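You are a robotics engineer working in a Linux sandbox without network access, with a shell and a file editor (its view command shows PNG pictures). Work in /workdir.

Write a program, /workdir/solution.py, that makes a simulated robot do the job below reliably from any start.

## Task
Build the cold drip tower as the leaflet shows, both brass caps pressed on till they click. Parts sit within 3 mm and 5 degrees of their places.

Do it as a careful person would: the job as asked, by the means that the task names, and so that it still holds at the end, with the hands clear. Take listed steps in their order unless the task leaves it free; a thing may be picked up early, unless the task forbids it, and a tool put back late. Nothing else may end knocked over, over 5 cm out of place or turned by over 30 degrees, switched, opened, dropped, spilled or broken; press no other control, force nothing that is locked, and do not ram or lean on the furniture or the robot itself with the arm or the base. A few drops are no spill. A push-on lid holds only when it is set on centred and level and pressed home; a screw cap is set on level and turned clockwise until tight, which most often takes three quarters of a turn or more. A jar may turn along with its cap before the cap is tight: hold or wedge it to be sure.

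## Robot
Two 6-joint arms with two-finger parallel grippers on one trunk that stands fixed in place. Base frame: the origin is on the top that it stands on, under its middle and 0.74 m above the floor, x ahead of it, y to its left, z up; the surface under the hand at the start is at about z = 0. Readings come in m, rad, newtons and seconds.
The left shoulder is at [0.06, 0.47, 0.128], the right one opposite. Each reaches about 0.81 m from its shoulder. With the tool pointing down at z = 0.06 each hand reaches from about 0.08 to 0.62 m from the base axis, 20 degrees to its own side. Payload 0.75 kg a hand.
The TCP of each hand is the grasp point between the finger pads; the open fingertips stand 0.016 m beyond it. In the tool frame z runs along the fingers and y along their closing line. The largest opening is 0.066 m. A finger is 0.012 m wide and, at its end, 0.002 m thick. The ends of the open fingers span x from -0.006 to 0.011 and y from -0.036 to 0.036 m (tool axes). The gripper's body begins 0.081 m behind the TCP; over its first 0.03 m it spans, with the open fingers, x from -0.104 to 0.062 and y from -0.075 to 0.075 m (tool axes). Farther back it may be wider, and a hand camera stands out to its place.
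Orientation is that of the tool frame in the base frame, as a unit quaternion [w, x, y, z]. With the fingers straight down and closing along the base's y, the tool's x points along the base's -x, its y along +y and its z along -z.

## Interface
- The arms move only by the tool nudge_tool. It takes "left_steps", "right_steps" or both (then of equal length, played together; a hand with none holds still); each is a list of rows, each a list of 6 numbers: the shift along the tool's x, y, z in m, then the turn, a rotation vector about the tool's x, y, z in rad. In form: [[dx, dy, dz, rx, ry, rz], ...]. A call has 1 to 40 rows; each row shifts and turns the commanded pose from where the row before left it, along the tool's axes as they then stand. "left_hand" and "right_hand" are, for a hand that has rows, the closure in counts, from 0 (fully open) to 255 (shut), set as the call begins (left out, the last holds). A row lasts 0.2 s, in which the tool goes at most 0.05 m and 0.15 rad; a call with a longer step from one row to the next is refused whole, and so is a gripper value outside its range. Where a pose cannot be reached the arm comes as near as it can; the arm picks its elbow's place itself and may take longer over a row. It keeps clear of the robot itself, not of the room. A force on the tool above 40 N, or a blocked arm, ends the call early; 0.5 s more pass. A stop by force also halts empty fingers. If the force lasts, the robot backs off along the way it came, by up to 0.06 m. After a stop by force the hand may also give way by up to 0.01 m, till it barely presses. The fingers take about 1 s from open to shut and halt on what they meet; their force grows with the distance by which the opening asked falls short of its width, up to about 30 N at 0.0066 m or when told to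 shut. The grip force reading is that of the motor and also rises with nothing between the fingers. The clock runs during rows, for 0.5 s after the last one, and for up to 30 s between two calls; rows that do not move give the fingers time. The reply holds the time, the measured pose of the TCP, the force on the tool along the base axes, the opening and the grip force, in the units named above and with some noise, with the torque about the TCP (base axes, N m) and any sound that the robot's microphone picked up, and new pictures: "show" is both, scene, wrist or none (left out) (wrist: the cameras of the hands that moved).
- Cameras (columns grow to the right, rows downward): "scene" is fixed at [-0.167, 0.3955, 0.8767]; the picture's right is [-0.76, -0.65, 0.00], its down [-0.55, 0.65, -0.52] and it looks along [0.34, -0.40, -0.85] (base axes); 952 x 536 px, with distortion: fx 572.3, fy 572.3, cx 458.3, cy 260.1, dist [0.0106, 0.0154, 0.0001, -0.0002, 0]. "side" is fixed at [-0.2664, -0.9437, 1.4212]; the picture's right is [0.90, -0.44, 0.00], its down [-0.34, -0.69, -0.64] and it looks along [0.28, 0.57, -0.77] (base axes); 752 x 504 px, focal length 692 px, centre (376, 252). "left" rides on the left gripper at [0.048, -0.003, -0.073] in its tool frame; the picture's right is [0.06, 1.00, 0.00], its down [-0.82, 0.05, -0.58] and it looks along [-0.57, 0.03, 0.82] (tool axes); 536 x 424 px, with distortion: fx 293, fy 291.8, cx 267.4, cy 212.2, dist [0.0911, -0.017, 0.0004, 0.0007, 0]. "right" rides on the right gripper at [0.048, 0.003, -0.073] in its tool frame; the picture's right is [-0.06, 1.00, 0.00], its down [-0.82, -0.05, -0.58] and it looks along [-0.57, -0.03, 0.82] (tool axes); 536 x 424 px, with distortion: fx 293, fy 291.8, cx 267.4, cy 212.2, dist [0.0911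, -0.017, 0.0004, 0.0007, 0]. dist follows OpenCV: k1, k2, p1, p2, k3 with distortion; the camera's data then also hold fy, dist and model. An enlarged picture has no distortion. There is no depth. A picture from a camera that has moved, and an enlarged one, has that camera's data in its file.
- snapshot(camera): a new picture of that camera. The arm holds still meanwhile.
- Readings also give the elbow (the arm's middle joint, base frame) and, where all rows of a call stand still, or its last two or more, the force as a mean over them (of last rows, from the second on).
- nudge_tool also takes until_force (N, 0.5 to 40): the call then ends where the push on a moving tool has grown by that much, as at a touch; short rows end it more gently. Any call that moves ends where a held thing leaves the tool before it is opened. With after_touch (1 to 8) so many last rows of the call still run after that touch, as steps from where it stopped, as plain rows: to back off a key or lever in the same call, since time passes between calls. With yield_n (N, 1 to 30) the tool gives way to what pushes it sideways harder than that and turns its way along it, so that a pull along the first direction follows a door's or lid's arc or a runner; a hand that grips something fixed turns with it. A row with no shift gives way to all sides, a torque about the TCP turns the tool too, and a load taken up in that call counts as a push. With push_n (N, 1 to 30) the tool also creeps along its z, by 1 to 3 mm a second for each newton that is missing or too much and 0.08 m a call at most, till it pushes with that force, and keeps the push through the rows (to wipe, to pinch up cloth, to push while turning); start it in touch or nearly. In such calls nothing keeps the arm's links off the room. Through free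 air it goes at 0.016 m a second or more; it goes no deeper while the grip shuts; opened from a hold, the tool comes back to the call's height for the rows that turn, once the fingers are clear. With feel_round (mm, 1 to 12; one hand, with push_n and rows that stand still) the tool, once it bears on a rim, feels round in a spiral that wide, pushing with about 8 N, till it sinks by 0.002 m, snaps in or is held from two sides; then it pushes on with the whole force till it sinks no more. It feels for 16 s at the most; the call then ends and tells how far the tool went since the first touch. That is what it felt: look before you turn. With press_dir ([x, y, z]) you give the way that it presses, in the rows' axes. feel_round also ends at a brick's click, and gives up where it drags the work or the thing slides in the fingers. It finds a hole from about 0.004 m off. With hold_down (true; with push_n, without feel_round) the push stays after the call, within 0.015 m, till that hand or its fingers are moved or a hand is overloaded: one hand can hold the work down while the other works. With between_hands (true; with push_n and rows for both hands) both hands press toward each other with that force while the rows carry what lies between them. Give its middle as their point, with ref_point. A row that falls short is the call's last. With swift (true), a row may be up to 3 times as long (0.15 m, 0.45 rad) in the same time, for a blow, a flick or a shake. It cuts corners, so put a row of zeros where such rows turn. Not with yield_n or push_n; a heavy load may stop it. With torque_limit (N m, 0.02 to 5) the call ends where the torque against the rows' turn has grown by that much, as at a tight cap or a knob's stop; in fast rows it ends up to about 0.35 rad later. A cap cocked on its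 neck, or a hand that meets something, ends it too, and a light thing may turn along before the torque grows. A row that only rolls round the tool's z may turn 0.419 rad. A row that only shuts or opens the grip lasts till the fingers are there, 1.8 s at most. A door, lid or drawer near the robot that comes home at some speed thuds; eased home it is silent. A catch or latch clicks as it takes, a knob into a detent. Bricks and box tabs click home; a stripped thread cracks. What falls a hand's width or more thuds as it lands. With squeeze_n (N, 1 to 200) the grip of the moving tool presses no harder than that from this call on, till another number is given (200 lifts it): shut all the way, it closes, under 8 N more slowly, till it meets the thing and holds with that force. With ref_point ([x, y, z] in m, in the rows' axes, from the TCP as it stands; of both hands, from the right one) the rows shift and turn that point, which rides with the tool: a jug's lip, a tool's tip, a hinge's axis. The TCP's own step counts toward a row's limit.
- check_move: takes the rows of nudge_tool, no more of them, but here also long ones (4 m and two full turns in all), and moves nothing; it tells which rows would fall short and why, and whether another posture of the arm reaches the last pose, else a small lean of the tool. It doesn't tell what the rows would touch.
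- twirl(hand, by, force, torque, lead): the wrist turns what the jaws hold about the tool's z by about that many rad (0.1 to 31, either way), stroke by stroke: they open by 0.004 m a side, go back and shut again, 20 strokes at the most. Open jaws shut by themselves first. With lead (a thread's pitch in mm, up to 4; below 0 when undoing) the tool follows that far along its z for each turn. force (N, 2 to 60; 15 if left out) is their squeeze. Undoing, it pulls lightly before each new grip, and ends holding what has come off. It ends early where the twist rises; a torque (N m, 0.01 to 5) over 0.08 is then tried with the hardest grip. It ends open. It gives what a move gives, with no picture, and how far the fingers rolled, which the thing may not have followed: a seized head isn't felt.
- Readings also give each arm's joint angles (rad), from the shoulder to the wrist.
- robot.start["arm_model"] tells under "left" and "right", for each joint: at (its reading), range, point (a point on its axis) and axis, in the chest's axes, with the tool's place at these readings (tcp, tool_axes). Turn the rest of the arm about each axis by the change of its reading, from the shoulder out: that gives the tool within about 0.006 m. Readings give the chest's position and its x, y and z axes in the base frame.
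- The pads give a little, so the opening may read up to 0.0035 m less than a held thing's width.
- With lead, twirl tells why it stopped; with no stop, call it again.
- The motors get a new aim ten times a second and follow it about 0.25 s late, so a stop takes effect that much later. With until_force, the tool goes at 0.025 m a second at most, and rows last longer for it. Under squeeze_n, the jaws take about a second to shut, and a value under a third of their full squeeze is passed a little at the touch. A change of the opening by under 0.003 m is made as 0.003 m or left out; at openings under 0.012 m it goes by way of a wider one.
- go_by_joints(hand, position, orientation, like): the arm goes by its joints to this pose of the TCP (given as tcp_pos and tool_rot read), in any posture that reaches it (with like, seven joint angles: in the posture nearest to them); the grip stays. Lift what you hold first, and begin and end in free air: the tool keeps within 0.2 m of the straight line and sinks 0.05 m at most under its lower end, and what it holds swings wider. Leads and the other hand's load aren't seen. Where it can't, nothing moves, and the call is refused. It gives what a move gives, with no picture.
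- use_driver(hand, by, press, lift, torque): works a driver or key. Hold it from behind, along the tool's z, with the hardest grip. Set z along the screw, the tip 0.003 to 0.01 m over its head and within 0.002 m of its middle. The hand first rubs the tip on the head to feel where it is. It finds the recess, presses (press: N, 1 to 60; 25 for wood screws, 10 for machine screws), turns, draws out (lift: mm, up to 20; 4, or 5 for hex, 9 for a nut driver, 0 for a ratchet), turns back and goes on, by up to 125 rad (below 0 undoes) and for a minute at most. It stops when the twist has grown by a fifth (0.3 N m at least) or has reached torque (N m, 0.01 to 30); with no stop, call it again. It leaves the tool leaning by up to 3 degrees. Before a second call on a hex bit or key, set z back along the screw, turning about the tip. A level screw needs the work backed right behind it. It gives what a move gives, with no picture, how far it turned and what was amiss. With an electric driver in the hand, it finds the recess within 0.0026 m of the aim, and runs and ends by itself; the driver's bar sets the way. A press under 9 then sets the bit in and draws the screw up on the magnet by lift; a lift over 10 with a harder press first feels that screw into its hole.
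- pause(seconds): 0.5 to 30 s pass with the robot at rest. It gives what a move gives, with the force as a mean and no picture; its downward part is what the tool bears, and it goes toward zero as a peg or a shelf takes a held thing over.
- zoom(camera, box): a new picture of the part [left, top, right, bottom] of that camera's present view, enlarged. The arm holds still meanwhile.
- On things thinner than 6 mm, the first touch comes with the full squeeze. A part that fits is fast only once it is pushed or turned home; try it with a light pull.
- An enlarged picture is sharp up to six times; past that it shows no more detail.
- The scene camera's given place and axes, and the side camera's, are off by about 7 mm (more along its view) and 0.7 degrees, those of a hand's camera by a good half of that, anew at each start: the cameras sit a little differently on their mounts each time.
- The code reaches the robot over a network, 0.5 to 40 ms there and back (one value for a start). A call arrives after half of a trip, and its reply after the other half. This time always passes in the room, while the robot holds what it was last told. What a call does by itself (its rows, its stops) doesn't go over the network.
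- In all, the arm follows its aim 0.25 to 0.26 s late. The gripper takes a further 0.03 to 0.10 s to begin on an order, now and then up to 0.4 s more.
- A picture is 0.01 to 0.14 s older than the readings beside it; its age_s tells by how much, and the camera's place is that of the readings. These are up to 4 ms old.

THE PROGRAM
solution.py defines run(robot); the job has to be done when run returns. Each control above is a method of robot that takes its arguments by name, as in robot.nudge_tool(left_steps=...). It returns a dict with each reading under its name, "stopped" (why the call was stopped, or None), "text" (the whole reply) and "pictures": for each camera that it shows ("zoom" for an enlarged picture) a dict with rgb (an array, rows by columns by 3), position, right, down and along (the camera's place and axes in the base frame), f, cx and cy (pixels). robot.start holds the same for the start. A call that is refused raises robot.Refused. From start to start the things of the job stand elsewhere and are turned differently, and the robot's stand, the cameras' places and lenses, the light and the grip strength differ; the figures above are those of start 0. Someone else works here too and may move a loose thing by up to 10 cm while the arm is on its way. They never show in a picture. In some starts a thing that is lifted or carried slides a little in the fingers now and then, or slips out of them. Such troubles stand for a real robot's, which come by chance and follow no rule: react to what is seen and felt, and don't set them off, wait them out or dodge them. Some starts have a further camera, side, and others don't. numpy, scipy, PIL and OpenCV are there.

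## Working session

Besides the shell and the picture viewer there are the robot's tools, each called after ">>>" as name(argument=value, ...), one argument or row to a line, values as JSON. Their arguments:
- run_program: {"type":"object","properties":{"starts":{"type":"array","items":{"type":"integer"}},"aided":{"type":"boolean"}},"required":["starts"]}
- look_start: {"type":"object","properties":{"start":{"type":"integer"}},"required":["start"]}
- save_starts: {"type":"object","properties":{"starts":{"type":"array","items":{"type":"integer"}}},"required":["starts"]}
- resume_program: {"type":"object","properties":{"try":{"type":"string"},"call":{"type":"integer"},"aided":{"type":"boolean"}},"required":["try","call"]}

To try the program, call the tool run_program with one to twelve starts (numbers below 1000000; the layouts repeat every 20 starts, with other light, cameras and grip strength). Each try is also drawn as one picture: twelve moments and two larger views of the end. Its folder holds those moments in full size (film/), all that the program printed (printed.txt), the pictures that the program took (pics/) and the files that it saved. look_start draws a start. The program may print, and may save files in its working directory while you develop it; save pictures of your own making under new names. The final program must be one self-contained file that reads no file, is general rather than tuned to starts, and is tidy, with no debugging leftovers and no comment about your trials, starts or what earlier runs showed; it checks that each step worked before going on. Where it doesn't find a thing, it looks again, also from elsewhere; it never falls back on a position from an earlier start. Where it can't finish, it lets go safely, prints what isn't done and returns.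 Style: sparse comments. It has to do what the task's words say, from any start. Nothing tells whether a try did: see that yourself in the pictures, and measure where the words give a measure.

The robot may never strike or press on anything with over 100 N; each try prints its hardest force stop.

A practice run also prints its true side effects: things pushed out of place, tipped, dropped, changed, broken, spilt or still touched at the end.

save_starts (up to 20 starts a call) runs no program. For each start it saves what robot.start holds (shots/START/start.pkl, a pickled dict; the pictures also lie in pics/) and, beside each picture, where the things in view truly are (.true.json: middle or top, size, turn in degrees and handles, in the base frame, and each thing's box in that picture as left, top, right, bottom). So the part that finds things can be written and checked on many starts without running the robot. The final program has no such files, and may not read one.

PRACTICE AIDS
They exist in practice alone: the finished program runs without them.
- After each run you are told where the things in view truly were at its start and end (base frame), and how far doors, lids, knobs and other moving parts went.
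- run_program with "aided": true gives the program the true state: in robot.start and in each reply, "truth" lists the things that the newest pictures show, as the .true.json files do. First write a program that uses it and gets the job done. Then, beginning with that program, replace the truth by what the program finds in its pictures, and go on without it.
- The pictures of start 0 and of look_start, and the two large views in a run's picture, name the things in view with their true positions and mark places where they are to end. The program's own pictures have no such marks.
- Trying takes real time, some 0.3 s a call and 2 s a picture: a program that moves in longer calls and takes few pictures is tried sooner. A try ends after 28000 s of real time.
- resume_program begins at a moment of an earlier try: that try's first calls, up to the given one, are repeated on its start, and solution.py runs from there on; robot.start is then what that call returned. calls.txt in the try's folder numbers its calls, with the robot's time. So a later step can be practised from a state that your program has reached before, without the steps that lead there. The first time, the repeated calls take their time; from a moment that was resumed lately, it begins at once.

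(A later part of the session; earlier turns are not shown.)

```bash
cd /workdir; cat dev/m5.py dev/m6.py
```

```text
# Moving and looking

class Trouble(Exception):
    pass


class Arm:
    """An arm's readings and its commanded joint angles, which lead them by sag and friction."""

    def __init__(self, hand):
        self.hand, self.side = hand, SIDE[hand]
        self.q = self.aim = self.opening = self.load = None
        self.way, self.bias = np.zeros(6), np.zeros((2, 6))

    def lag(self, q, way):
        r = norm((links(self.side, q)[4][:3, 3] - shoulder(self.side))[:2])
        sag = np.array([0, -0.055 * r, -0.005, 0, -0.002, 0])
        friction = np.array([0.002, 0.006 + 0.03 * r, 0.009, 0.002, 0.004, 0.003])
        return sag + way * friction + (1 + way) / 2 * self.bias[0] + (1 - way) / 2 * self.bias[1]

    def aims(self, path):
        result, last = [], self.q
        for q in path:
            moving = abs(q - last) > [0.0005, 0.0008, 0.0008, 0.002, 0.002, 0.004]
            self.way, last = np.where(moving, np.sign(q - last), self.way), np.where(moving, q, last)
            result.append(q + self.lag(q, self.way))
        return result

    def learn(self, goal):
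        self.bias += np.array([self.way >= 0, self.way <= 0]) * 0.5 * np.clip(goal - self.q, -0.015, 0.015)

    def rows(self, aims):
        """Rows that lead through these aims, none of them too long."""
        poses = forward(self.side, np.array([self.aim] + list(aims)))
        self.aim, rows = aims[-1], []
        for row in untwist(inv(poses[:-1]) @ poses[1:]):
            n = int(max(norm(row[:3]) / 0.048, norm(row[3:]) / 0.145)) + 1
            parts = twist(np.outer(np.arange(n + 1) / n, row))
            rows += untwist(inv(parts[:-1]) @ parts[1:]).tolist()
        return rows


def eased(count):
    t = np.arange(1, count + 1)[:, None] / count
    return t - 0.4 * np.sin(2 * np.pi * t) / (2 * np.pi)


def swing(side, nodes):
    """Postures, a row apart, that lead through the nodes."""
    path = []
    for a, b in zip(nodes, nodes[1:]):
        poses = forward(side, np.linspace(a, b, 11))
        steps = untwist(inv(poses[:-1]) @ poses[1:])
        count = 10 * max(norm(steps[:, :3], axis=1).max() / 0.03, norm(steps[:, 3:], axis=1).max() / 0.1)
        path += list(a + (b - a) * eased(int(count) + 1))
    return path


def other(hand):
    return 'left' if hand == 'right' else 'right'


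def jaws(hand, opening):
    if opening is None:
        return {}
    return {hand + '_hand': int(np.interp(opening / MM, [0, 10, 19, 35, 50, 66], [255, 220, 180, 120, 60, 0]))}


class Rig(Planner):
    def __init__(self, robot):
        super().__init__()
        self.robot, self.arms = robot, {hand: Arm(hand) for hand in SIDE}
        self.clicked, self.seen = False, []
        self.read(robot.start)
        for hand in SIDE:
            self.relax(hand)

    def read(self, reply):
        self.reply = reply
        for hand, arm in self.arms.items():
            q = read_joints(hand, reply)
            keep = 1 if arm.q is None else np.exp(-norm(q - arm.q) / 0.5)
            self.loosen(hand, LOCAL * (1 - keep ** 2), keep)
            arm.q, arm.opening = q, reply[hand + '_width']

    def relax(self, hand):
        """Makes the command agree with where the arm is."""
        arm = self.arms[hand]
        arm.aim, arm.way, T = arm.q, np.zeros(6), forward(arm.side, arm.q)
        turn = np.roll(Rotation.from_matrix(T[:3, :3]).as_quat(), 1)
        with contextlib.suppress(self.robot.Refused):
            self.read(self.robot.go_by_joints(hand=hand, position=T[:3, 3].tolist(), orientation=turn.tolist(),
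                                              like=list(self.reply[hand + '_joint angles'])))

    def send(self, rows, rest=1, **options):
        """Plays the rows of one or both hands; raises Trouble if they are cut short."""
        count = max(len(r) for r in rows.values()) + rest
        rows = {hand: r + [[0.0] * 6] * (count - len(r)) for hand, r in rows.items()}
        for k in range(0, count, 40):
            self.read(self.robot.nudge_tool(**{hand + '_steps': r[k:k + 40] for hand, r in rows.items()}, **options))
            self.clicked |= re.search('heard:.*(snap|click)', self.reply['text']) is not None
            if self.reply['stopped'] or 'out of reach' in self.reply['text']:
                why = self.reply['stopped'] or 'out of reach'
                for hand in rows:
                    self.relax(hand)
                raise Trouble(f'the move was cut short: {why}')

    def follow(self, paths, learn=True, **options):
        self.send({hand: self.arms[hand].rows(self.arms[hand].aims(path)) for hand, path in paths.items()}, **options)
        for hand in paths if learn else ():
            self.arms[hand].learn(paths[hand][-1])

    def tcp(self, hand):
        return self.tool(hand, self.arms[hand].q)

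    def glide(self, hand, T, stride=8 * MM, **options):
        """Moves the tool along a straight line."""
        start = self.tcp(hand)
        move = untwist(inv(start) @ T)
        count = int(max(norm(move[:3]) / stride, norm(move[3:]) / 0.05)) + 1
        path = self.solve(hand, start @ twist(eased(count) * move))
        if not (abs(np.diff(np.r_[[self.arms[hand].q], path], axis=0)) < 0.5).all():
            raise Trouble('a straight move is out of reach')
        self.follow({hand: path}, **options)

    def bulk(self, hand, q=None):
        """The balls of an arm that the other one has to avoid."""
        arm = self.arms[hand]
        middles, radii = self.balls(hand, arm.q if q is None else q, arm.opening, self.cargo(hand))
        keep = (radii > 0.01) | (np.arange(len(radii)) % 7 == 0)
        return middles[..., keep, :].reshape(-1, 3), np.resize(np.maximum(radii[keep], 0.01), middles[..., keep, 0].size)

    def cargo(self, hand):
        load = self.arms[hand].load
        return load and (load, self.where(load))

    def travel(self, hand, goals, opening=None, oust=True):
        """Moves to the first of these postures; the other arm makes way for all of them if it has to."""
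        arm, mate, goals = self.arms[hand], other(hand), np.reshape(goals, (-1, 6))
        for k in range(6):
            (middles, radii), (places, sizes) = self.bulk(hand, goals), self.bulk(mate)
            if oust and (k == 2 or (norm(middles[:, None] - places, axis=-1) - radii[:, None] - sizes).min() < 8 * MM):
                self.travel(mate, rest_posture(mate), oust=False)
                oust = False
            nodes = self.route(hand, arm.q, goals[0], opening or arm.opening, self.cargo(hand), self.bulk(mate))
            if nodes is not None:
                return self.follow({hand: swing(arm.side, nodes)}, **jaws(hand, opening))
        raise Trouble(f'the {hand} arm finds no free way')

    def grip(self, hand, opening):
        self.send({hand: []}, rest=2 if opening else 5, **jaws(hand, opening))

    def snap(self, hands, keys=None):
        stance = {hand: Stance(arm.q, arm.opening, keys[hand] if keys else hand) for hand, arm in self.arms.items()}
        return [View(hand, self.robot.snapshot(camera=hand)['pictures'][hand], stance) for hand in hands]

    def look(self, hands, doubts=()):
        """Takes pictures and updates all that is known. Doubts are things and how far they may have moved."""
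        views = self.snap(hands)
        for view in views:
            self.cover(view)
        for thing in self.things:
            if thing.parent in SIDE:
                self.loosen(thing, spread(0.15, 0.3))
            elif thing.kind in GRIPS:
                self.loosen(thing, spread(0.04, [0.03, 0.03, 0]))
            elif thing.kind in ('base', 'board'):
                self.loosen(thing, spread([0.15, 0.15, 0], [0, 0, 0.05]))
        steady = [t for t in self.things if t not in dict(doubts)]
        self.shake(self.sights(views, steady, 8), self.P, tries=60)
        if doubts:
            self.fit(views, steady, STAGES[:2])
        for thing, cov in doubts:
            self.recheck(thing, views, cov)
        P, self.seen = self.fit(views, self.things)
        self.accept(P)
        return views

    def recheck(self, thing, views, cov):
        """Searches round a thing's place, and far along each of its axes, and takes a clearly better one."""
        sights = self.sights(views, [thing])
        for sight in sights:
            sight.A = np.eye(6)
        here = search(sights, spread(0.4, 0.4), self.rng, tries=40)[1]
        ranges = [cov] + [cov / 9 + spread(13 * axis, 0) for axis in np.eye(3)]
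        move, rating = max((search(sights, P, self.rng, tries=300, rounds=6) for P in ranges), key=lambda f: f[1])
        if rating > 1.12 * here + 0.015:
            self.set(thing, thing.origin @ twist(self.x[self.span[thing]]) @ twist(move), cov / 4, thing.parent)

    def present(self, *things):
        """Whether the last pictures bore out enough of these things' outlines, as far as they were in view."""
        sights = [s for s in self.seen if s.thing in things]
        return sum(len(s.X) * (s.support - (0.22 if s.thing.shape.clear else 0.3)) for s in sights) >= 0


# Keeping track of the parts

PARTS = ['deck', 'deck', 'blue lid', 'white lid', 'black lid', 'dark post', 'dark post', 'glass', 'chamber',
         'plunger', 'needle', 'pale post', 'pale post', 'cap', 'cap', 'carafe']
# What stands on each board to hold the posts and the needle, and where, in mm
HOLDERS = [('left', 'peg', 30, 30), ('left', 'peg', 30, 90), ('right', 'peg', 30, -30), ('right', 'peg', 30, -90),
           ('right', 'ring', 30, 40)]
# Place, heading and tilt of the left tool; the right one mirrors them
SURVEY = [(0.37, 0.13, 0.27, 1.5, -0.2), (0.2, 0.4, 0.2, -0.2, -0.1), (0.17, 0.31, 0.25, -1.3, -0.1),
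          (0.26, 0.17, 0.22, -1.4, -0.1), (0.26, 0.16, 0.2, -1.1, 0.4), (0.39, 0.19, 0.26, -1.8, -0.1),
          (0.41, 0.15, 0.25, -2.9, -0.2), (0.3, 0.32, 0.22, -1.9, 0.4), (0.33, 0.3, 0.26, -1.7, -0.1),
          (0.38, 0.47, 0.27, -1.9, -0.1), (0.36, 0.49, 0.21, -1.6, 0.0)]


def survey_posture(hand, x, y, z, heading, tilt):
    side = SIDE[hand]
    return inverse(side, pointing([x, -side * y - 0.02 * (side > 0), z], -side * heading, tilt))


def upright(T):
    """The pose turned upright about its origin, by the least angle."""
    turn = np.cross(T[:3, 2], UP)
    return pose(T[:3, 3], rot(turn / (norm(turn) + 1e-12) * np.arctan2(norm(turn), T[2, 2])) @ T[:3, :3])


def lean(T):
    return np.degrees(np.arccos(np.clip(T[2, 2], -1, 1)))


def jiggle(thing, shift, turn):
    return spread(shift, [turn, turn, turn * bool(thing.shape.slabs)])


class Scout(Rig):
    def survey(self, lower):
        """Calibrates the arms and finds the things; tells whether that went well."""
        World.__init__(self)
        views = []
        for k, station in enumerate(np.subtract(SURVEY, [0, 0, lower, 0, 0])):
            self.follow({h: swing(arm.side, [arm.q, survey_posture(h, *station)]) for h, arm in self.arms.items()})
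            for hand in SIDE:
                self.put((hand, k), LOCAL)
            views += self.snap(SIDE, {hand: (hand, k) for hand in SIDE})
        for hand in SIDE:
            self.calibrate(hand, [view for view in views if view.hand == hand])
        found = self.locate(views)
        for key in itertools.product(SIDE, range(len(SURVEY))):
            self.drop(key)
        return found

    def locate(self, views):
        self.base, boards = Thing('base'), {hand: Thing('board') for hand in SIDE}
        if not self.register(self.base, views):
            return False
        voxels, middle = self.voxels(views), self.where(self.base)[1, 3]
        for hand, board in boards.items():
            rating, T = self.find(board, views, voxels, lambda cells: (middle - cells[..., 1]) * SIDE[hand] > 0.1)
            if rating < LIKELY / 2:
                return False
            T = pose(T[:3, 3] * [1, 1, 0], about(2, np.arctan(T[1, 0] / T[0, 0])))
            self.set(board, T, spread([3, 3, 0], [0, 0, 1]))
        for hand, kind, x, y in HOLDERS:
            self.set(Thing(kind), pose(np.array([x, y, 10]) * MM), spread([1, 1, 0], 0), boards[hand])
        leaflet, middle = Thing('leaflet'), sum(self.where(board)[:3, 3] for board in boards.values()) / 2
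        self.set(leaflet, pose(middle + [0.232, 0.005, 0.133], about(1, -np.pi / 3)), spread([8, 10, 8], [0.5, 2, 0.5]))
        self.shake(self.sights(views, [leaflet]), self.P, tries=400)
        self.accept(self.fit(views, [*boards.values(), leaflet, self.base])[0])
        self.gather(views, LIKELY)
        self.stale = bool(self.missing())
        return len(self.missing()) < 3

    def lose(self, thing):
        self.forget(thing)
        self.stale = True

    def missing(self):
        kinds = list(PARTS)
        for thing in self.things:
            if thing.kind in kinds:
                kinds.remove(thing.kind)
        return kinds

    def loose(self, kinds=GRIPS):
        return [thing for thing in self.things if thing.parent is None and thing.kind in kinds]

    def tower(self):
        return [self.base] + [thing for thing in self.things if thing.parent is self.base]

    def gather(self, views, least, seats=()):
        """Finds the missing parts: on the table, on the base and the decks, or on one of the seats."""
        levels = [0] + [self.where(t)[2, 3] + t.shape.slabs[-1][1][2] - 5 * MM for t in self.tower() if t.shape.slabs]
        voxels, base, found = functools.cache(lambda level: self.voxels(views, level)), inv(self.where(self.base)), []

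        def on_tower(cells):
            return (abs(apply(base, cells)[..., :2]) < [0.105, 0.055]).all(-1)

        for thing in map(Thing, self.missing()):
            best = max([(0, None)] + [self.probe(thing, views, T) for kind, T in seats if kind == thing.kind], key=first)
            for level in levels:
                if best[0] < SURE:
                    best = max(best, self.find(thing, views, voxels(level), on_tower if level else None), key=first)
            if best[0] > least:
                self.set(thing, best[1], jiggle(thing, 3, 4))
                self.recheck(thing, views, jiggle(thing, 2, 2))
                found.append(thing)
        self.accept(self.fit(views, self.things)[0])
        for thing in found:
            self.settle(thing)

    def sweep(self, hand):
        """Pictures of the whole table, from places that differ each time."""
        views = []
        for station in SURVEY:
            varied = station + self.rng.normal(0, [0.015, 0.015, 0, 0.1, 0.05], (12, 5))
            varied[:, 2] += np.linspace(0, 0.12, 12)
            q = np.array([survey_posture(hand, *row) for row in varied])
            q = q[np.isfinite(strain(q))]
            for goal in q[self.room(*self.balls(hand, q, OPEN)).min(-1) > 25 * MM][:1]:
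                self.travel(hand, goal, OPEN)
                views += self.look([hand])
        return views

    def circle(self, hand):
        """Pictures of the tower's top and foot from several sides."""
        views, top = [], max(self.where(t)[2, 3] + t.shape.height for t in self.tower())
        self.travel(other(hand), rest_posture(other(hand)))
        for height, turn in ((top - 0.02, -1), (top - 0.02, 1), (top / 2, 0)):
            target, away = self.where(self.base)[:3, 3] + UP * height, about(2, turn)[:2, 1] * SIDE[hand]
            post = self.lookout(hand, target, self.bulk(other(hand)), lambda bearings: 3 * bearings @ away)
            if post is not None:
                self.travel(hand, post, OPEN)
                views += self.look([hand])
        return views

    def rescan(self, hand, seats):
        """Looks again, keeping high, and finds anew what is not where it was."""
        views, self.floor = [], 0.125
        try:
            for way, hand, least in ((self.sweep, hand, SURE), (self.circle, hand, SURE),
                                     (self.circle, other(hand), SURE), (self.sweep, other(hand), LIKELY)):
                views += way(hand)
                self.seen = self.fit(views, self.things)[1]
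                if not self.present(self.base):
                    self.relocate(views)
                for thing in self.loose():
                    if not self.present(thing):
                        self.forget(thing)
                self.gather(views, least, seats)
                if not self.missing():
                    break
            self.stale = False
        finally:
            self.floor = 0

    def relocate(self, views):
        before = self.where(self.base)
        T = self.where(self.base) if self.register(self.base, views) else before
        self.set(self.base, max(spins(self.base, T), key=lambda S: S[:3, 0] @ before[:3, 0]), spread([2, 2, 0], [0, 0, 1]))

    def pin_down(self, thing, T, shift, turn):
        """Takes it as measured that the thing has this pose on its parent; the spreads are in the parent's axes."""
        i, A = self.span[thing], adjoint(pose(R=T[:3, :3].T))
        gain = self.P[:, i] @ np.linalg.inv(self.P[np.ix_(i, i)] + A @ spread(shift, turn) @ A.T)
        self.x = self.x + gain @ (untwist(inv(thing.origin) @ T) - self.x[i])
        self.accept(self.P - gain @ self.P[i])

    def settle(self, thing):
        """A thing that seems to rest on the table or a board does so exactly."""
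        T = self.where(thing)
        T = upright(T) if lean(T) < 3 else T
        low = apply(T, thing.shape.skin)[:, 2].min()
        floor = 10 * MM * (low > 5 * MM)
        if abs(low - floor) < 3 * MM:
            self.pin_down(thing, shifted(T, UP * (floor - low)), [99, 99, 0.2], [0.3, 0.3, 99] if lean(T) < 3 else 99)
```

```bash
cd /workdir; cat dev/m7.py
```

```text
# Handling a part

STIFFNESS = np.array([200, 200, 350, 60, 130, 60])


class Hands(Scout):
    def holds(self, hand, thing):
        return -(10 if thing.kind == 'needle' else 5) < self.arms[hand].opening / MM - GRIPS[thing.kind][0] < 2.5

    def attach(self, hand, thing):
        """The closed fingers have centred the thing between them."""
        H = inv(self.tcp(hand)) @ self.where(thing)
        pad = np.array([4, 0, 16 - GRIPS[thing.kind][2]]) * MM
        held = apply(inv(H), pad) * [bool(thing.shape.slabs), 0, 1]
        if thing.shape.slabs:
            turn = np.cross(H[:3, 1], [0, np.sign(H[1, 1]), 0])
        else:
            turn = np.cross(H[:3, 2], H[:3, 2] * [1, 0, 1])
            H = H @ pose(R=about(2, np.arctan2(-H[1, 0], H[1, 1])))
        R = rot(turn) @ H[:3, :3]
        H = pose(apply(H, held) * [1, 0, 1] - R @ held, R)
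        A = adjoint(inv(H) @ pose(pad))
        self.set(thing, H, A @ spread([1.2, 0.5, 1.2], [1, 2.5, 1]) @ A.T, hand)
        self.arms[hand].load = thing

    def watch(self, hand, hands=SIDE):
        """Looks, and allows for the held thing having slid between the fingers."""
        thing = self.arms[hand].load
        A = adjoint(inv(self.where(thing)) @ pose([0.004, 0, 0.01]))
        self.look(hands, [(thing, A @ spread([3, 0.5, 3], [1.5, 8, 1.5]) @ A.T)])

    def take(self, hand, thing, G):
        planned = self.where(thing)
        self.travel(hand, self.solve(hand, backed(planned @ G, [BACK, 0])), OPEN)
        for distance, doubt in ((22 * MM, 3), (0, 1.5)):
            self.look([hand], [(thing, jiggle(thing, doubt, doubt))])
            if not self.present(thing):
                self.lose(thing)
                raise Trouble(f'the {thing.kind} is not where it was')
            if norm(apply(self.where(thing), thing.shape.middle) - apply(planned, thing.shape.middle)) > 6 * MM:
                raise Trouble(f'the {thing.kind} has shifted')
            self.settle(thing)
            self.glide(hand, backed(self.where(thing) @ G, [distance])[0], 8 * MM if distance else 5 * MM,
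                       **jaws(hand, gaping(thing.kind)))
        for allowed in (1.2, 1.2, 2, 3.5):
            if norm(gap(self.tcp(hand), self.where(thing) @ G)[:3]) < allowed * MM:
                break
            self.glide(hand, self.where(thing) @ G)
        else:
            raise Trouble(f'the hand does not get to the {thing.kind}')
        self.grip(hand, 0)
        if not self.holds(hand, thing):
            self.lose(thing)
            raise Trouble(f'the {thing.kind} is not in the grip')
        self.taken = self.where(thing), self.tcp(hand)
        self.attach(hand, thing)
        self.glide(hand, shifted(self.tcp(hand), UP * RISE))

    def offset(self, hand, seat):
        """Pose of the held thing from its seat."""
        return inv(seat) @ self.tcp(hand) @ self.where(self.arms[hand].load)

    def over(self, hand, seat, spots):
        """Poses of the tool that hold the thing upright at these spots over its seat."""
        thing, R = self.arms[hand].load, upright(self.offset(hand, seat))[:3, :3]
        if thing.shape.slabs:
            R = about(2, np.pi * (R[0, 0] < 0))
        return seat @ pose(spots, R) @ inv(self.where(thing))

    def steer(self, hand, seat, height, **options):
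        self.glide(hand, self.over(hand, seat, UP * height), 5 * MM, **options)
        return self.offset(hand, seat)[2, 3]

    def stir(self, hand, seat, height, radius):
        """Bears down lightly while going round in a circle."""
        angles = np.linspace(0, 2 * np.pi, 9)[1:] + self.rng.uniform(0, 2 * np.pi)
        spots = np.r_[np.c_[radius * np.cos(angles), radius * np.sin(angles), np.full(8, height)], [UP * height]]
        self.follow({hand: self.solve(hand, self.over(hand, seat, spots))}, learn=False)
        return self.offset(hand, seat)[2, 3]

    def sink(self, hand, seat, gate, height):
        """Lowers the held thing through a gate to this height over its seat, feeling round where it catches."""
        now, tries = self.offset(hand, seat)[2, 3], 0
        while now > height + (1.2 if tries < 2 else 2.5) * MM and tries < 7:
            if tries == 3:
                self.watch(hand)
                now = self.offset(hand, seat)[2, 3]
            before, stride = now, 6 * MM if now > gate - 3 * MM else 10 * MM
            if tries:
                now = self.stir(hand, seat, max(now - 3.5 * MM, height - 2 * MM), (0.4 + 0.4 * tries) * MM)
            else:
                now = self.steer(hand, seat, max(now - stride, height - 1.5 * MM), learn=False)
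            tries = 0 if now < before - 1.5 * MM else tries + 1
        return now < height + 3.5 * MM

    def press(self, hand, seat):
        """Pushes the held cap down from the shoulder till it clicks, with each joint braced for its share."""
        arm = self.arms[hand]
        q, levers, height = arm.q, -jacobian(arm.side, arm.q)[2], self.offset(hand, seat)[2, 3]
        way = np.eye(6)[1]
        for force in (6, 11, 16, 21, 26, 31):
            if not self.clicked:
                self.send({hand: arm.rows([q + arm.lag(q, way) + way * height / levers[1] + force * levers / STIFFNESS])})
        arm.way = np.zeros(6)
        self.send({hand: arm.rows(np.linspace(arm.aim, arm.q + arm.lag(arm.q, arm.way), 4)[1:])})

    def release(self, hand, parent=None):
        arm, thing = self.arms[hand], self.arms[hand].load
        T = self.tcp(hand) @ self.where(thing)
        self.grip(hand, min(GRIPS[thing.kind][0] * MM + 12 * MM, OPEN))
        arm.load = None
        self.set(thing, inv(self.where(parent)) @ T if parent else T, jiggle(thing, 1.5, 2), parent)
        with contextlib.suppress(Trouble):
            self.glide(hand, backed(self.tcp(hand), [BACK])[0], 12 * MM)

    def posture(self, hand, goals, entry):
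        """The best pose of the tool for setting the held thing on the first goal it can, and the postures round it."""
        thing = self.arms[hand].load
        for goal in goals:
            places = spins(thing, goal) @ inv(self.where(thing))
            tolls = self.place_toll(hand, thing, places, entry)
            if np.isfinite(tolls.min()):
                T = places[tolls.argmin()]
                return T, self.solve(hand, np.concatenate([raised(T, [entry + RISE, 0]), backed(T, [BACK])]))
        raise Trouble(f'there is no way to set down the {thing.kind}')

    def refuges(self, thing):
        """Where to put the held thing back: as it stood, on a free place, or as it now lies in the hand."""
        home, T = self.taken
        if home[2, 3] < 25 * MM and thing.shape.height < 70 * MM:
            yield home
        yield from itertools.islice(self.havens(thing), 60)
        T = T @ self.where(thing)
        yield shifted(T, UP * (apply(home, thing.shape.skin)[:, 2].min() - apply(T, thing.shape.skin)[:, 2].min()))

    def set_down(self, hand, goals):
        thing = self.arms[hand].load
        self.watch(hand, [hand])
        T, q = self.posture(hand, (shifted(goal, UP * 2 * MM) for goal in goals), 0)
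        goal = T @ self.where(thing)
        self.travel(hand, q)
        self.watch(hand, [hand])
        for height, learn in ((8 * MM, True), (-3 * MM, False)):
            self.glide(hand, shifted(goal, UP * height) @ inv(self.where(thing)), 5 * MM, learn=learn)
        self.release(hand)
        self.look([hand], [(thing, jiggle(thing, 3, 4))])
        if not self.present(thing):
            self.lose(thing)

    def rise(self, hand, height):
        """Goes straight up, or as nearly so as the arm can."""
        T, side = self.tcp(hand), SIDE[hand]
        inward = (shoulder(side) - T[:3, 3]) * [1, 1, 0]
        for share, drift in itertools.product((1, 0.5), (0, 0.5, 1.5)):
            goal = shifted(T, share * height * (UP + drift * inward))
            if np.isfinite(strain(self.solve(hand, goal))):
                return self.glide(hand, goal)

    def recover(self, hand):
        """Puts back what the hand holds and lifts it clear."""
        arm = self.arms[hand]
        for attempt in range(5):
            with contextlib.suppress(Trouble):
                if arm.load:
                    self.grip(hand, 0)
                if arm.load and self.holds(hand, arm.load) and attempt < 3:
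                    self.rise(hand, 70 * MM)
                    self.set_down(hand, self.refuges(arm.load))
                elif arm.load:
                    self.lose(arm.load)
                    arm.load = None
                self.grip(hand, max(arm.opening, 30 * MM))
                return self.rise(hand, max(0.15 - self.tcp(hand)[2, 3], 40 * MM))


# The job

# Kind, distance from the middle, height of the seat, what centres it, and the heights over the seat at which it enters
STEPS = [
    ('carafe', 0, 14, 'base', [6]),
    ('white lid', 0, 68, 'carafe', [6]),
    ('dark post', 72, 20, 'base', [13]),
    ('deck', 0, 104, 'dark post', [23]),
    ('chamber', 0, 102, 'deck', [12]),
    ('plunger', 0, 118, 'chamber', [38]),
    ('black lid', 0, 150, 'chamber', [22, 6]),
    ('pale post', 72, 114, 'dark post', [13]),
    ('deck', 0, 184, 'pale post', [23]),
    ('cap', 72, 194, 'pale post', [13]),
    ('glass', 0, 182, 'deck', [12]),
    ('needle', 0, 178, 'glass', [64, 8]),
    ('blue lid', 0, 236, 'glass', [24, 6]),
]


class Slot:
    """A place in the tower."""

    def __init__(self, kind, x, z, carriers, gates):
        self.kind, self.carriers, self.gates = kind, carriers, np.array(gates) * MM
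        self.spot, self.thing = np.array([x, 0, z]) * MM, None


class Job(Hands):
    def lay_out(self):
        """The slots in the leaflet's order; of a pair, the one farther from the parts comes first."""
        slots, base = [], self.where(self.base)
        for kind, x, z, carrier, gates in STEPS:
            near = shoulder(-np.sign(sum(self.where(t)[1, 3] for t in self.things if t.kind == kind)))
            far = 1 if base[:3, 0] @ (base[:3, 3] - near) > 0 else -1
            for side in (far, -far)[:1 + bool(x)]:
                under = [s for s in slots if s.kind == carrier and s.spot[0] * side * x >= 0]
                slots.append(Slot(kind, side * x, z, under[-1 - (kind == 'deck'):], gates))
        return slots

    def seat(self, slot):
        """Where the slot's part belongs, as the parts under it stand."""
        base = self.where(self.base)
        tops = np.array([apply(inv(base) @ self.where(s.thing), UP * s.thing.shape.height) for s in slot.carriers])
        spot, yaw = slot.spot.copy(), 0
        if slot.carriers:
            spot[:2] = tops[:, :2].mean(0)
        if len(slot.carriers) == 2:
            yaw = np.arctan((tops[0, 1] - tops[1, 1]) / (tops[0, 0] - tops[1, 0]))
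        return base @ pose(spot, about(2, yaw))

    def choose(self, slot):
        """The part for a slot, the hand and grip, and a stopover if there is no direct way."""
        parts, seat, entry = self.loose([slot.kind]), self.seat(slot), slot.gates[0]
        if not parts:
            raise Trouble('it is not seen')
        options = [(*self.grasp(part, self.where(part), seat, entry), None) for part in parts]
        costs = np.array([option[0] for option in options])
        if slot.kind == 'deck' and len(parts) == 2:
            upper = shifted(seat, UP * 80 * MM)
            costs += [min(self.grasp(part, self.where(part), upper, entry)[0], 20) for part in parts[::-1]]
        if not np.isfinite(costs).any():
            options = [self.stopover(part, seat, entry) for part in parts]
            costs = np.array([option[0] for option in options])
        if not np.isfinite(costs).any():
            for part in parts:
                self.lose(part)
            raise Trouble('there is no way to take it')
        return parts[costs.argmin()], *options[costs.argmin()][1:]

    def carry(self, hand, slot):
        """Brings the held thing over its slot, and the other hand's camera beside it."""
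        T, q = self.posture(hand, [self.seat(slot)], slot.gates[0])
        target = self.seat(slot)[:3, 3] + UP * slot.gates[-1]
        bearing = ((T @ mount(SIDE[hand]))[:3, 3] - target)[:2]
        post = self.lookout(other(hand), target, self.bulk(hand, np.r_[q, [self.arms[hand].q]]),
                            lambda bearings: 2.5 * (bearings @ bearing / norm(bearing) + 0.35) ** 2)
        self.travel(other(hand), rest_posture(other(hand)) if post is None else post, OPEN)
        self.travel(hand, q)
        self.watch(hand)
        if not self.present(*self.tower()):
            self.stale = True
            raise Trouble('the tower is not where it was')

    def insert(self, hand, slot):
        cap, self.clicked = slot.kind == 'cap', False
        for above in (14 * MM, 5 * MM):
            self.steer(hand, self.seat(slot), slot.gates[0] + above)
        try:
            for gate, height in zip(slot.gates, list(slot.gates[1:] + 5 * MM) + [3 * MM * cap]):
                self.watch(hand)
                if not self.sink(hand, self.seat(slot), gate, height):
                    raise Trouble('it does not go in')
            if cap:
                self.press(hand, self.seat(slot))
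        except Trouble:
            if not (cap and self.clicked):
                raise
        if cap and not self.clicked:
            raise Trouble('it does not click')

    def centre(self, hand, slot):
        """Slides a vessel, which has play in its deck, onto the tower's axis."""
        self.watch(hand)
        place = self.where(self.base) @ pose(slot.spot)
        for _ in range(3):
            if norm(self.offset(hand, place)[:2, 3]) > 0.7 * MM:
                self.steer(hand, place, 0.3 * MM)

    def sits(self, slot, thing):
        E = inv(self.seat(slot)) @ self.where(thing)
        return abs(E[2, 3]) < 2 * MM and norm(E[:2, 3]) < 4 * MM and lean(E) < 3.5

    def adopt(self, slot, thing):
        """Counts the thing as built in; from now on it goes with the base."""
        base, seat = inv(self.where(self.base)), self.seat(slot)
        if thing.parent is None:
            self.set(thing, base @ self.where(thing), jiggle(thing, 1, 1), self.base)
        T = base @ seat @ pose(R=upright(inv(seat) @ self.where(thing))[:3, :3])
        self.pin_down(thing, T, [0.7, 0.7, 0.2], [0.15, 0.15, 99])
        slot.thing = thing

    def inspect(self, slot, thing):
        for part in self.tower()[1:]:
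            self.loosen(part, jiggle(part, [0.3, 0.3, 0.05], 0.1))
        self.look(SIDE, [(thing, jiggle(thing, 2, 3))])
        if slot.kind == 'cap' or (self.present(thing) and self.sits(slot, thing)):
            return self.adopt(slot, thing)
        if self.present(thing):
            self.set(thing, self.where(thing), jiggle(thing, 1, 1))
        else:
            self.lose(thing)
        raise Trouble('it does not sit right')

    def fill(self, slot):
        """One go at building a part in; it may end with the part at a stopover."""
        if self.stale or not self.loose([slot.kind]):
            self.rescan(self.hand, [(slot.kind, self.seat(slot))])
        for thing in self.loose([slot.kind]):
            if slot.kind != 'cap' and self.sits(slot, thing):
                return self.adopt(slot, thing)
        thing, self.hand, G, stopover = self.choose(slot)
        self.take(self.hand, thing, G)
        if stopover is not None:
            return self.set_down(self.hand, [stopover])
        self.carry(self.hand, slot)
        self.insert(self.hand, slot)
        if slot.kind in ('chamber', 'glass'):
            self.centre(self.hand, slot)
        self.release(self.hand, self.base)
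        self.inspect(slot, thing)

    def build(self):
        """Builds the tower; returns the kinds of the parts that are not in place."""
        self.hand = 'left'
        if not any(self.survey(lower) for lower in (0, 0.02, 0.04)):
            raise Trouble('the base and the parts are not seen')
        self.slots = self.lay_out()
        for slot in self.slots:
            self.shunned = []
            for _ in range(10):
                try:
                    if slot.thing is None:
                        self.fill(slot)
                except Trouble as trouble:
                    print(f'{slot.kind}: {trouble}')
                    self.shunned.append({hand: arm.q for hand, arm in self.arms.items()})
                    self.recover(self.hand)
            if slot.thing is None:
                break
        return self.review()

    def review(self):
        """Looks the tower over and takes the hands away."""
        views = []
        for hand in SIDE:
            with contextlib.suppress(Trouble):
                views += self.circle(hand)
        for hand in SIDE:
            with contextlib.suppress(Trouble):
                self.travel(hand, rest_posture(hand))
        self.seen = self.fit(views, self.things)[1]
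        return [slot.kind for slot in self.slots if slot.thing is None or not self.present(slot.thing)]


def run(robot):
    job = Job(robot)
    try:
        undone = job.build()
        print('Not in place: ' + ', '.join(undone) if undone else 'The tower is built and both caps have clicked.')
    except (Trouble, robot.Refused) as trouble:
        print(f'The tower is not finished: {trouble}')
        with contextlib.suppress(robot.Refused):
            job.recover(job.hand)
```

```bash
cd /workdir; ls runs/021_start64 | head -20; ls runs/021_start64/film; for s in 63 67 69 78 61; do echo == $s; cat runs/021_start$s/printed.txt; done; cat dev/hooks.py; cat dev/t40.py; cat dev/build.py
```

```text
__pycache__
calls.txt
film
film.png
l001.jpg
l001.pkl
l002.jpg
l002.pkl
l003.jpg
l003.pkl
l004.jpg
l004.pkl
l005.jpg
l005.pkl
l006.jpg
l006.pkl
l007.jpg
l007.pkl
l008.jpg
l008.pkl
00_0s.png
01_27s.png
02_81s.png
03_111s.png
04_145s.png
05_198s.png
06_263s.png
07_349s.png
08_455s.png
09_561s.png
10_739s.png
11_986s.png
== 63
white lid: the hand does not get to the white lid
The tower is built and both caps have clicked.
== 67
deck: the hand does not get to the deck
deck: the deck has shifted
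deck: the deck has shifted
The tower is built and both caps have clicked.
== 69
deck: the deck has shifted
The tower is built and both caps have clicked.
== 78
deck: there is no way to set down the deck
glass: the left arm finds no free way
The tower is built and both caps have clicked.
== 61
needle: the move was cut short: stopped in row 6 (right hand): the held thing left the tool; the commanded pose is now the measured one
The tower is built and both caps have clicked.

# ---- development hooks
import pickle,time,os,traceback
_L=open('log.txt','w'); _N=[0]
def log(*a): print(*a,file=_L,flush=True)
def f1(v,k=1e3): return '['+' '.join(f'{x*k:.1f}' for x in np.ravel(v))+']'
class Spy:
    def __init__(s,r): s.r=r; s.start=r.start; s.n=0; s.Refused=r.Refused
    def __getattr__(s,name):
        def f(**k):
            s.n+=1; r=getattr(s.r,name)(**k)
            snd=[l for l in r.get('text','').split('\n') if any(w in l.lower() for w in ('sound','click','thud','heard','left the','slip','out of reach'))]
            if snd or r.get('stopped'): log('   !!',s.n,name,r.get('stopped'),snd,*[r.get(h+'_joint angles') for h in SIDE if h+' hand out' in r.get('text','')])
            return r
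        return f
def wrap(cls,name,before=None,after=None):
    f=getattr(cls,name)
    def g(self,*a,**k):
        if before: before(self,*a,**k)
        r=f(self,*a,**k)
        if after: after(self,r,*a,**k)
        return r
    setattr(cls,name,g)
def _look(self,views,hands,doubts=()):
    _N[0]+=1; cur=getattr(self,'cur',None); txt=''
    ims=[]
    for v in views:
        im=(255*(cv2.resize(np.ascontiguousarray(v.rgb[:,:,::-1]),None,fx=1.5,fy=1.5,interpolation=cv2.INTER_CUBIC)/255.)**0.7).astype(np.uint8)
        for s in self.seen:
            if s.view is v:
                for p in (s.u+.5)*1.5-.5: cv2.circle(im,(int(p[0]*8),int(p[1]*8)),5,(0,255,0) if s.support>0.25 else (0,0,255),-1,cv2.LINE_AA,3)
        ims.append(im)
    cv2.imwrite(f'l{_N[0]:03d}.jpg',np.hstack(ims),[1,88])
    if KEEP: pickle.dump((self.x,self.P,self.span,self.things,[(v.hand,cv2.imencode('.png',v.rgb)[1],v.f,v.centre,v.stance,v.whole[::1].tobytes() if 0 else None) for v in views]),open(f'l{_N[0]:03d}.pkl','wb'))
    for h,a in self.arms.items():
        if a.load:
            H=self.where(a.load); txt+=f' inhand {f1(H[:3,3])} ax {f1(H[:3,2],57.3)}'
            if cur is not None: E=self.offset(h,self.seat(cur)); txt+=f' off {f1(E[:3,3])} {f1(E[:2,2],57.3)}' if norm(E[:2,3])<0.03 else ''
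    log(f'  look {_N[0]} c{self.robot.n} t{self.reply["clock"]:.0f}',txt,' '.join(f'{s.view.hand[0]}:{s.thing.kind.replace(" ","")[:6]}{s.support:.2f}' for s in self.seen if s.support<0.25 or (cur is not None and s.thing.kind==cur.kind)))
wrap(Rig,'look',after=_look)
def _steer(self,r,hand,seat,h,*a,**k): E=self.offset(hand,seat); log(f'   {"stir" if a else "steer"} {f1(h)} {f1(a) if a else ""} -> {f1(E[:3,3])} {f1(E[:2,2],57.3)} F {f1(self.reply[hand+"_ft_force"],1)}')
wrap(Job,'steer',after=_steer); wrap(Job,'stir',after=_steer)
wrap(Job,'rescan',before=lambda s,*a:log(' RESCAN',s.missing()),after=lambda s,r,*a:log(' rescanned; missing',s.missing(),[(t.kind,f1(s.where(t)[:3,3]),round(lean(s.where(t)))) for t in s.loose()]))
wrap(Job,'survey',after=lambda s,r,l:log('missing',s.missing(),'base',f1(s.where(s.base)[:3,3]),[(t.kind,f1(s.where(t)[:3,3]),round(lean(s.where(t)))) for t in s.loose() if lean(s.where(t))>3]))
def _take(self,hand,thing,G): log(f' take {hand} {thing.kind} at {f1(self.where(thing)[:3,3])} lean {lean(self.where(thing)):.0f} tilt {np.arccos(np.clip(-G[2,2],-1,1)):.2f}')
wrap(Job,'take',before=_take)
wrap(Job,'attach',after=lambda s,r,h,t: log(f'  gripped width {s.arms[h].opening*1e3:.1f} force {s.reply[h+"_finger_force"]} inhand {f1(s.where(t)[:3,3])} ax {f1(s.where(t)[:3,2],57.3)}'))
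def _fill(self,slot):
    if getattr(self,'cur',None) is not slot:
        self.cur=slot; r=self.robot; self.robot=None; seen=self.seen; self.seen=[]; rep=self.reply; self.reply={k:v for k,v in rep.items() if k!='pictures'}
        pickle.dump((self,_N[0]),open(f'state{self.slots.index(slot)}.pkl','wb')); self.robot=r; self.seen=seen
        log(f'FILL {self.slots.index(slot)} {slot.kind} call {r.n} cpu {time.process_time():.0f}')
    if self.slots.index(slot)>=LAST: raise StopIteration
wrap(Job,'fill',before=_fill)
def sup(s,t):
    S=[x for x in s.seen if x.thing is t]; return np.average([x.support for x in S],weights=[len(x.X) for x in S]) if S else -1
def _sits(s,r,slot,t):
    E=inv(s.seat(slot))@s.where(t)
    if norm(E[:3,3])<0.04: log(' SITS',r,slot.kind,f1(E[:3,3]),round(lean(E),1),f'{sup(s,t):.2f}')
wrap(Job,'sits',after=_sits)
wrap(Job,'review',after=lambda s,r:log('REVIEW',r,' '.join(f'{x.kind[:5]}{sup(s,x.thing):.2f}' for x in s.slots if x.thing)))
wrap(Job,'press',after=lambda s,r,h,seat:log('   pressed',s.clicked,f1(s.offset(h,seat)[:3,3])))
wrap(Job,'lookout',after=lambda s,r,*a:r is None and log('  NO LOOKOUT'))
def _finder(name):
    wrap(Job,name,after=lambda s,r,t,*a:hasattr(s,'slots') and log('   ',name,t.kind,f'{r[0]:.2f}',r[1] is not None and (f1(r[1][:3,3]),round(lean(r[1])))))
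_finder('find'); _finder('probe')
wrap(Job,'centre',after=lambda s,r,h,slot:log('   centred',f1(s.offset(h,s.where(s.base)@pose(slot.spot))[:3,3])))
wrap(Job,'review',after=lambda s,r:log('FINAL',' '.join(f'{x.kind[:5]}{f1(s.where(x.thing)[:2,3]-apply(s.where(s.base),x.spot)[:2])}' for x in s.slots if x.thing and not x.spot[0])))
_send=Rig.send; _D=dict(done=set(),at=None)
def _plan(self,hand,thing):
    r=_D.setdefault('rng',np.random.default_rng(int(abs(self.where(self.base)[0,3])*1e7))); k=self.slots.index(self.cur)
    _D['at']=int(r.uniform(2,32)) if k not in _D['done'] and r.uniform()<DROP and (not KINDS or thing.kind in KINDS) else None; _D['done'].add(k)
wrap(Job,'attach',after=lambda s,r,h,t:_plan(s,h,t))
wrap(Job,'insert',before=lambda s,*a:_D.update(at=None))
def _drop(self,rows,rest=1,**o):
    for h,r in rows.items():
        if _D['at'] is not None and self.arms[h].load:
            if _D['at']<len(r):
                k=_D['at']; _D['at']=None; t=self.arms[h].load
                if k: _send(self,{h:r[:k]},rest=0)
                log('  DROP',t.kind,f1((self.tcp(h)@self.where(t))[:3,3]),'call',self.robot.n)
                _send(self,{h:r[k:k+1]},rest=2,**jaws(h,min(self.arms[h].opening+6*MM,OPEN))); self.relax(h); raise Trouble('dropped')
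            _D['at']-=len(r)
    return _send(self,rows,rest,**o)
Rig.send=_drop
_init=Trouble.__init__
def _tr(self,msg): _init(self,msg); log('  TROUBLE',msg[:110])
Trouble.__init__=_tr
_run=run
def run(robot):
    cv2.setNumThreads(1)
    if RESUME:
        def init(job,spy):
            old,_N[0]=pickle.load(open(RESUME[0],'rb')); job.__dict__.update(old.__dict__); job.robot=spy; spy.n=RESUME[1]; job.read(robot.start)
            for t in job.things: t.shape=SHAPES[t.kind]
            job.survey=lambda l:True; job.lay_out=lambda:old.slots
        def getstate(job): return {k:v for k,v in job.__dict__.items() if k not in ('survey','lay_out')}
        Job.__init__=init; Job.__getstate__=getstate
    try: _run(Spy(robot))
    except StopIteration: pass
    except Exception: log(traceback.format_exc()); print(traceback.format_exc()[-300:])
from lib import *
import _all, types
sys.modules['live']=_all
def loadlook(run,n):
    x,P,span,things,vs=pickle.load(open(f'/workdir/runs/{run}/l{n:03d}.pkl','rb'))
    B=World(); B.x,B.prior,B.P,B.span,B.things=x,x.copy(),P,span,things
    for t in things: t.shape=SHAPES[t.kind]
    views=[]
    for h,png,f,c,stance,_ in vs:
        v=View(h,dict(rgb=cv2.imdecode(png,1),f=f,cx=c[0],cy=c[1]),stance)
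        v.whole=cv2.erode((v.rgb.sum(-1)>0).astype(np.uint8),np.ones((9,9),np.uint8))>0
        B.cover(v); views.append(v)
    return B,views
def crop(B,v,thing,pad=10,size=800,things=None,dots=True,X=None):
    s=B.sights([v],[thing],least=1)
    if not s: return np.zeros((size,size,3),np.uint8)
    u=s[0].u
    if X is not None: u=v.project(apply(inv(s[0].camera)@s[0].pose,np.array(X)))
    lo=u.min(0)-pad; hi=u.max(0)+pad; c=(lo+hi)/2; w=(hi-lo).max(); k=size/w
    M=np.array([[k,0,size/2-k*c[0]],[0,k,size/2-k*c[1]]])
    im=cv2.warpAffine(v.rgb[:,:,::-1],M,(size,size),flags=cv2.INTER_CUBIC)
    im=(255*(im/255.)**0.7).astype(np.uint8)
    if dots:
      for q in B.sights([v],things or [thing],least=1):
        for p in q.u@M[:,:2].T+M[:,2]: cv2.circle(im,(int(p[0]*8),int(p[1]*8)),8,(0,255,0),-1,cv2.LINE_AA,3)
    return im
if __name__=='__main__':
    ims=[]
    for n in (5,30):
        B,vs=loadlook('012_start27',n)
        ims+=[crop(B,vs[1],B.things[0])]
    mosaic(ims,2)
import sys,glob
o=dict(RESUME=None,LAST=99,KEEP=True,DROP=0,KINDS=None); o.update({a.split('=')[0]:eval(a.split('=',1)[1]) for a in sys.argv[1:]})
src=''.join(open(f).read() for f in sorted(glob.glob('/workdir/dev/m[0-9].py')))
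open('/workdir/dev/live.py','w').write(src+''.join(f'\n{k}={v!r}' for k,v in o.items())+open('/workdir/dev/hooks.py').read())
open('/workdir/solution.py','w').write('''import os,sys
os.environ['OMP_NUM_THREADS']=os.environ['OPENBLAS_NUM_THREADS']='1'
def run(robot):
    import shutil; shutil.copy('/workdir/dev/live.py','live.py'); sys.path.insert(0,os.getcwd())
    import live; live.run(robot)
''')
```

```bash
cd /workdir; for s in 63 67 69 78; do echo == $s; grep -n -B7 -A3 TROUBLE runs/021_start$s/log.txt | cut -c1-200; done
```

```text
== 63
12-   steer [-1.5]  -> [0.8 0.0 0.7] [-0.1 -0.1] F [-0.8 -0.7 8.6]
13-  look 5 c57 t93  l:carafe0.51 r:carafe0.24
14- SITS True carafe [0.7 0.2 0.2] 0.2 0.40
15-FILL 1 white lid call 57 cpu 36
16- take right white lid at [249.9 171.1 9.7] lean 0 tilt 0.50
17-  look 6 c60 t102  r:whitel0.80
18-  look 7 c62 t104  r:whitel0.74
19:  TROUBLE the hand does not get to the white lid
20- take left white lid at [249.9 171.1 9.8] lean 0 tilt 0.25
21-  look 8 c72 t122  l:whitel0.67
22-  look 9 c74 t125  l:whitel0.72
== 67
53-   steer [-1.5]  -> [-0.0 0.6 0.1] [-0.2 -0.0] F [-1.1 1.1 7.2]
54-  look 20 c124 t189  l:darkpo0.65 r:darkpo0.82 r:darkpo0.56
55- SITS True dark post [-0.4 0.6 0.3] 0.2 0.61
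56-FILL 4 deck call 124 cpu 53
57- take right deck at [434.9 -309.1 9.9] lean 0 tilt 0.70
58-  look 21 c126 t199  r:deck0.82
59-  look 22 c128 t202  r:deck0.40
60:  TROUBLE the hand does not get to the deck
61- take right deck at [438.6 -308.9 9.7] lean 4 tilt 0.25
62-  look 23 c137 t221  r:deck0.33
63:  TROUBLE the deck has shifted
64- take right deck at [426.1 -308.0 9.9] lean 4 tilt 0.25
65-  look 24 c141 t233  r:deck0.87
66:  TROUBLE the deck has shifted
67- take right deck at [426.0 -285.0 9.7] lean 0 tilt 0.00
68-  look 25 c145 t245  r:deck0.78 r:carafe0.21
69-  look 26 c147 t247  r:deck0.77
== 69
144-   steer [5.3]  -> [-0.0 -0.7 4.8] [0.2 0.1] F [0.4 0.6 1.4]
145-   steer [-1.5]  -> [0.7 0.3 0.7] [-0.2 -0.0] F [0.9 -0.1 10.0]
146-  look 52 c273 t406  l:deck0.18 l:palepo0.81 l:palepo0.65 r:palepo0.66
147- SITS True pale post [0.0 -0.4 0.3] 0.2 0.66
148-FILL 10 deck call 273 cpu 86
149- take right deck at [432.4 -297.7 9.8] lean 0 tilt 0.25
150-  look 53 c275 t412  r:deck0.92 r:deck0.59
151:  TROUBLE the deck has shifted
152- take right deck at [424.5 -268.2 8.7] lean 0 tilt 0.25
153-  look 54 c279 t423  r:deck0.81
154-  look 55 c281 t425  r:deck0.76
== 78
144-  look 52 c266 t396  l:palepo0.71 l:palepo0.64 r:palepo0.67 r:palepo0.70
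145- SITS True pale post [0.2 0.3 0.1] 0.4 0.67
146-FILL 10 deck call 266 cpu 88
147- take right deck at [476.7 -321.8 8.9] lean 8 tilt 0.50
148-  look 53 c268 t401  r:deck0.86
149-  look 54 c270 t404  r:deck0.79
150-  gripped width 55.1 force 23.8 inhand [31.2 0.0 4.7] ax [-27.7 -0.0 -50.2]
151:  TROUBLE there is no way to set down the deck
152-  look 55 c276 t414  inhand [31.1 0.2 4.9] ax [-27.5 -0.0 -50.3] r:deck0.73
153-  look 56 c278 t416  inhand [31.1 0.2 5.0] ax [-27.4 -0.3 -50.3] r:deck0.75
154-  look 57 c283 t423  r:deck0.84
--
197-   pressed True [0.1 2.7 0.5]
198-  look 72 c362 t532  l:cap0.59 l:cap0.66 r:cap0.71 r:cap0.67
199-FILL 13 glass call 362 cpu 105
200- take left glass at [132.8 22.3 0.8] lean 0 tilt 1.05
201-  look 73 c364 t538  l:glass0.46
202-  look 74 c366 t541  l:glass0.49
203-  gripped width 57.1 force 24.0 inhand [47.1 -0.0 30.0] ax [-49.7 0.0 -28.5]
204:  TROUBLE the left arm finds no free way
205-  look 75 c374 t567  inhand [47.0 -0.6 30.2] ax [-49.6 0.5 -28.6] l:glass0.31
206-  look 76 c376 t572  inhand [46.9 -0.4 30.3] ax [-49.7 0.4 -28.6] l:glass0.37
207-  look 77 c381 t578  l:glass0.51
```

```bash
cd /workdir; python3 - <<'E'
import cv2,numpy as np
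ims=[cv2.imread(f'runs/021_start67/l{n:03d}.jpg') for n in (21,22,23,24,25,26)]
ims=[cv2.resize(i,(640,506)) for i in ims]
cv2.imwrite('v/a.png',np.vstack([np.hstack(ims[:3]),np.hstack(ims[3:])]))
E
sed -n '1,12p' runs/021_start67/calls.txt | cut -c1-200; sed -n '124,140p' runs/021_start67/calls.txt | cut -c1-250
```

```text
1 1.1 s go_by_joints
2 1.8 s go_by_joints
3 5.8 s nudge_tool
4 5.8 s snapshot
5 5.9 s snapshot
6 10.2 s nudge_tool
7 10.3 s snapshot
8 10.3 s snapshot
9 13.5 s nudge_tool
10 13.5 s snapshot
11 13.6 s snapshot
12 15.6 s nudge_tool
124 189.5 s snapshot
125 199.1 s nudge_tool
126 199.2 s snapshot
127 201.5 s nudge_tool
128 201.6 s snapshot
129 203.7 s nudge_tool
130 204.9 s nudge_tool
131 206.0 s nudge_tool
132 207.1 s nudge_tool
133 208.3 s nudge_tool
134 209.2 s nudge_tool
135 212.8 s nudge_tool
136 220.9 s nudge_tool
137 220.9 s snapshot
138 222.4 s nudge_tool
139 224.7 s nudge_tool
140 232.8 s nudge_tool
```

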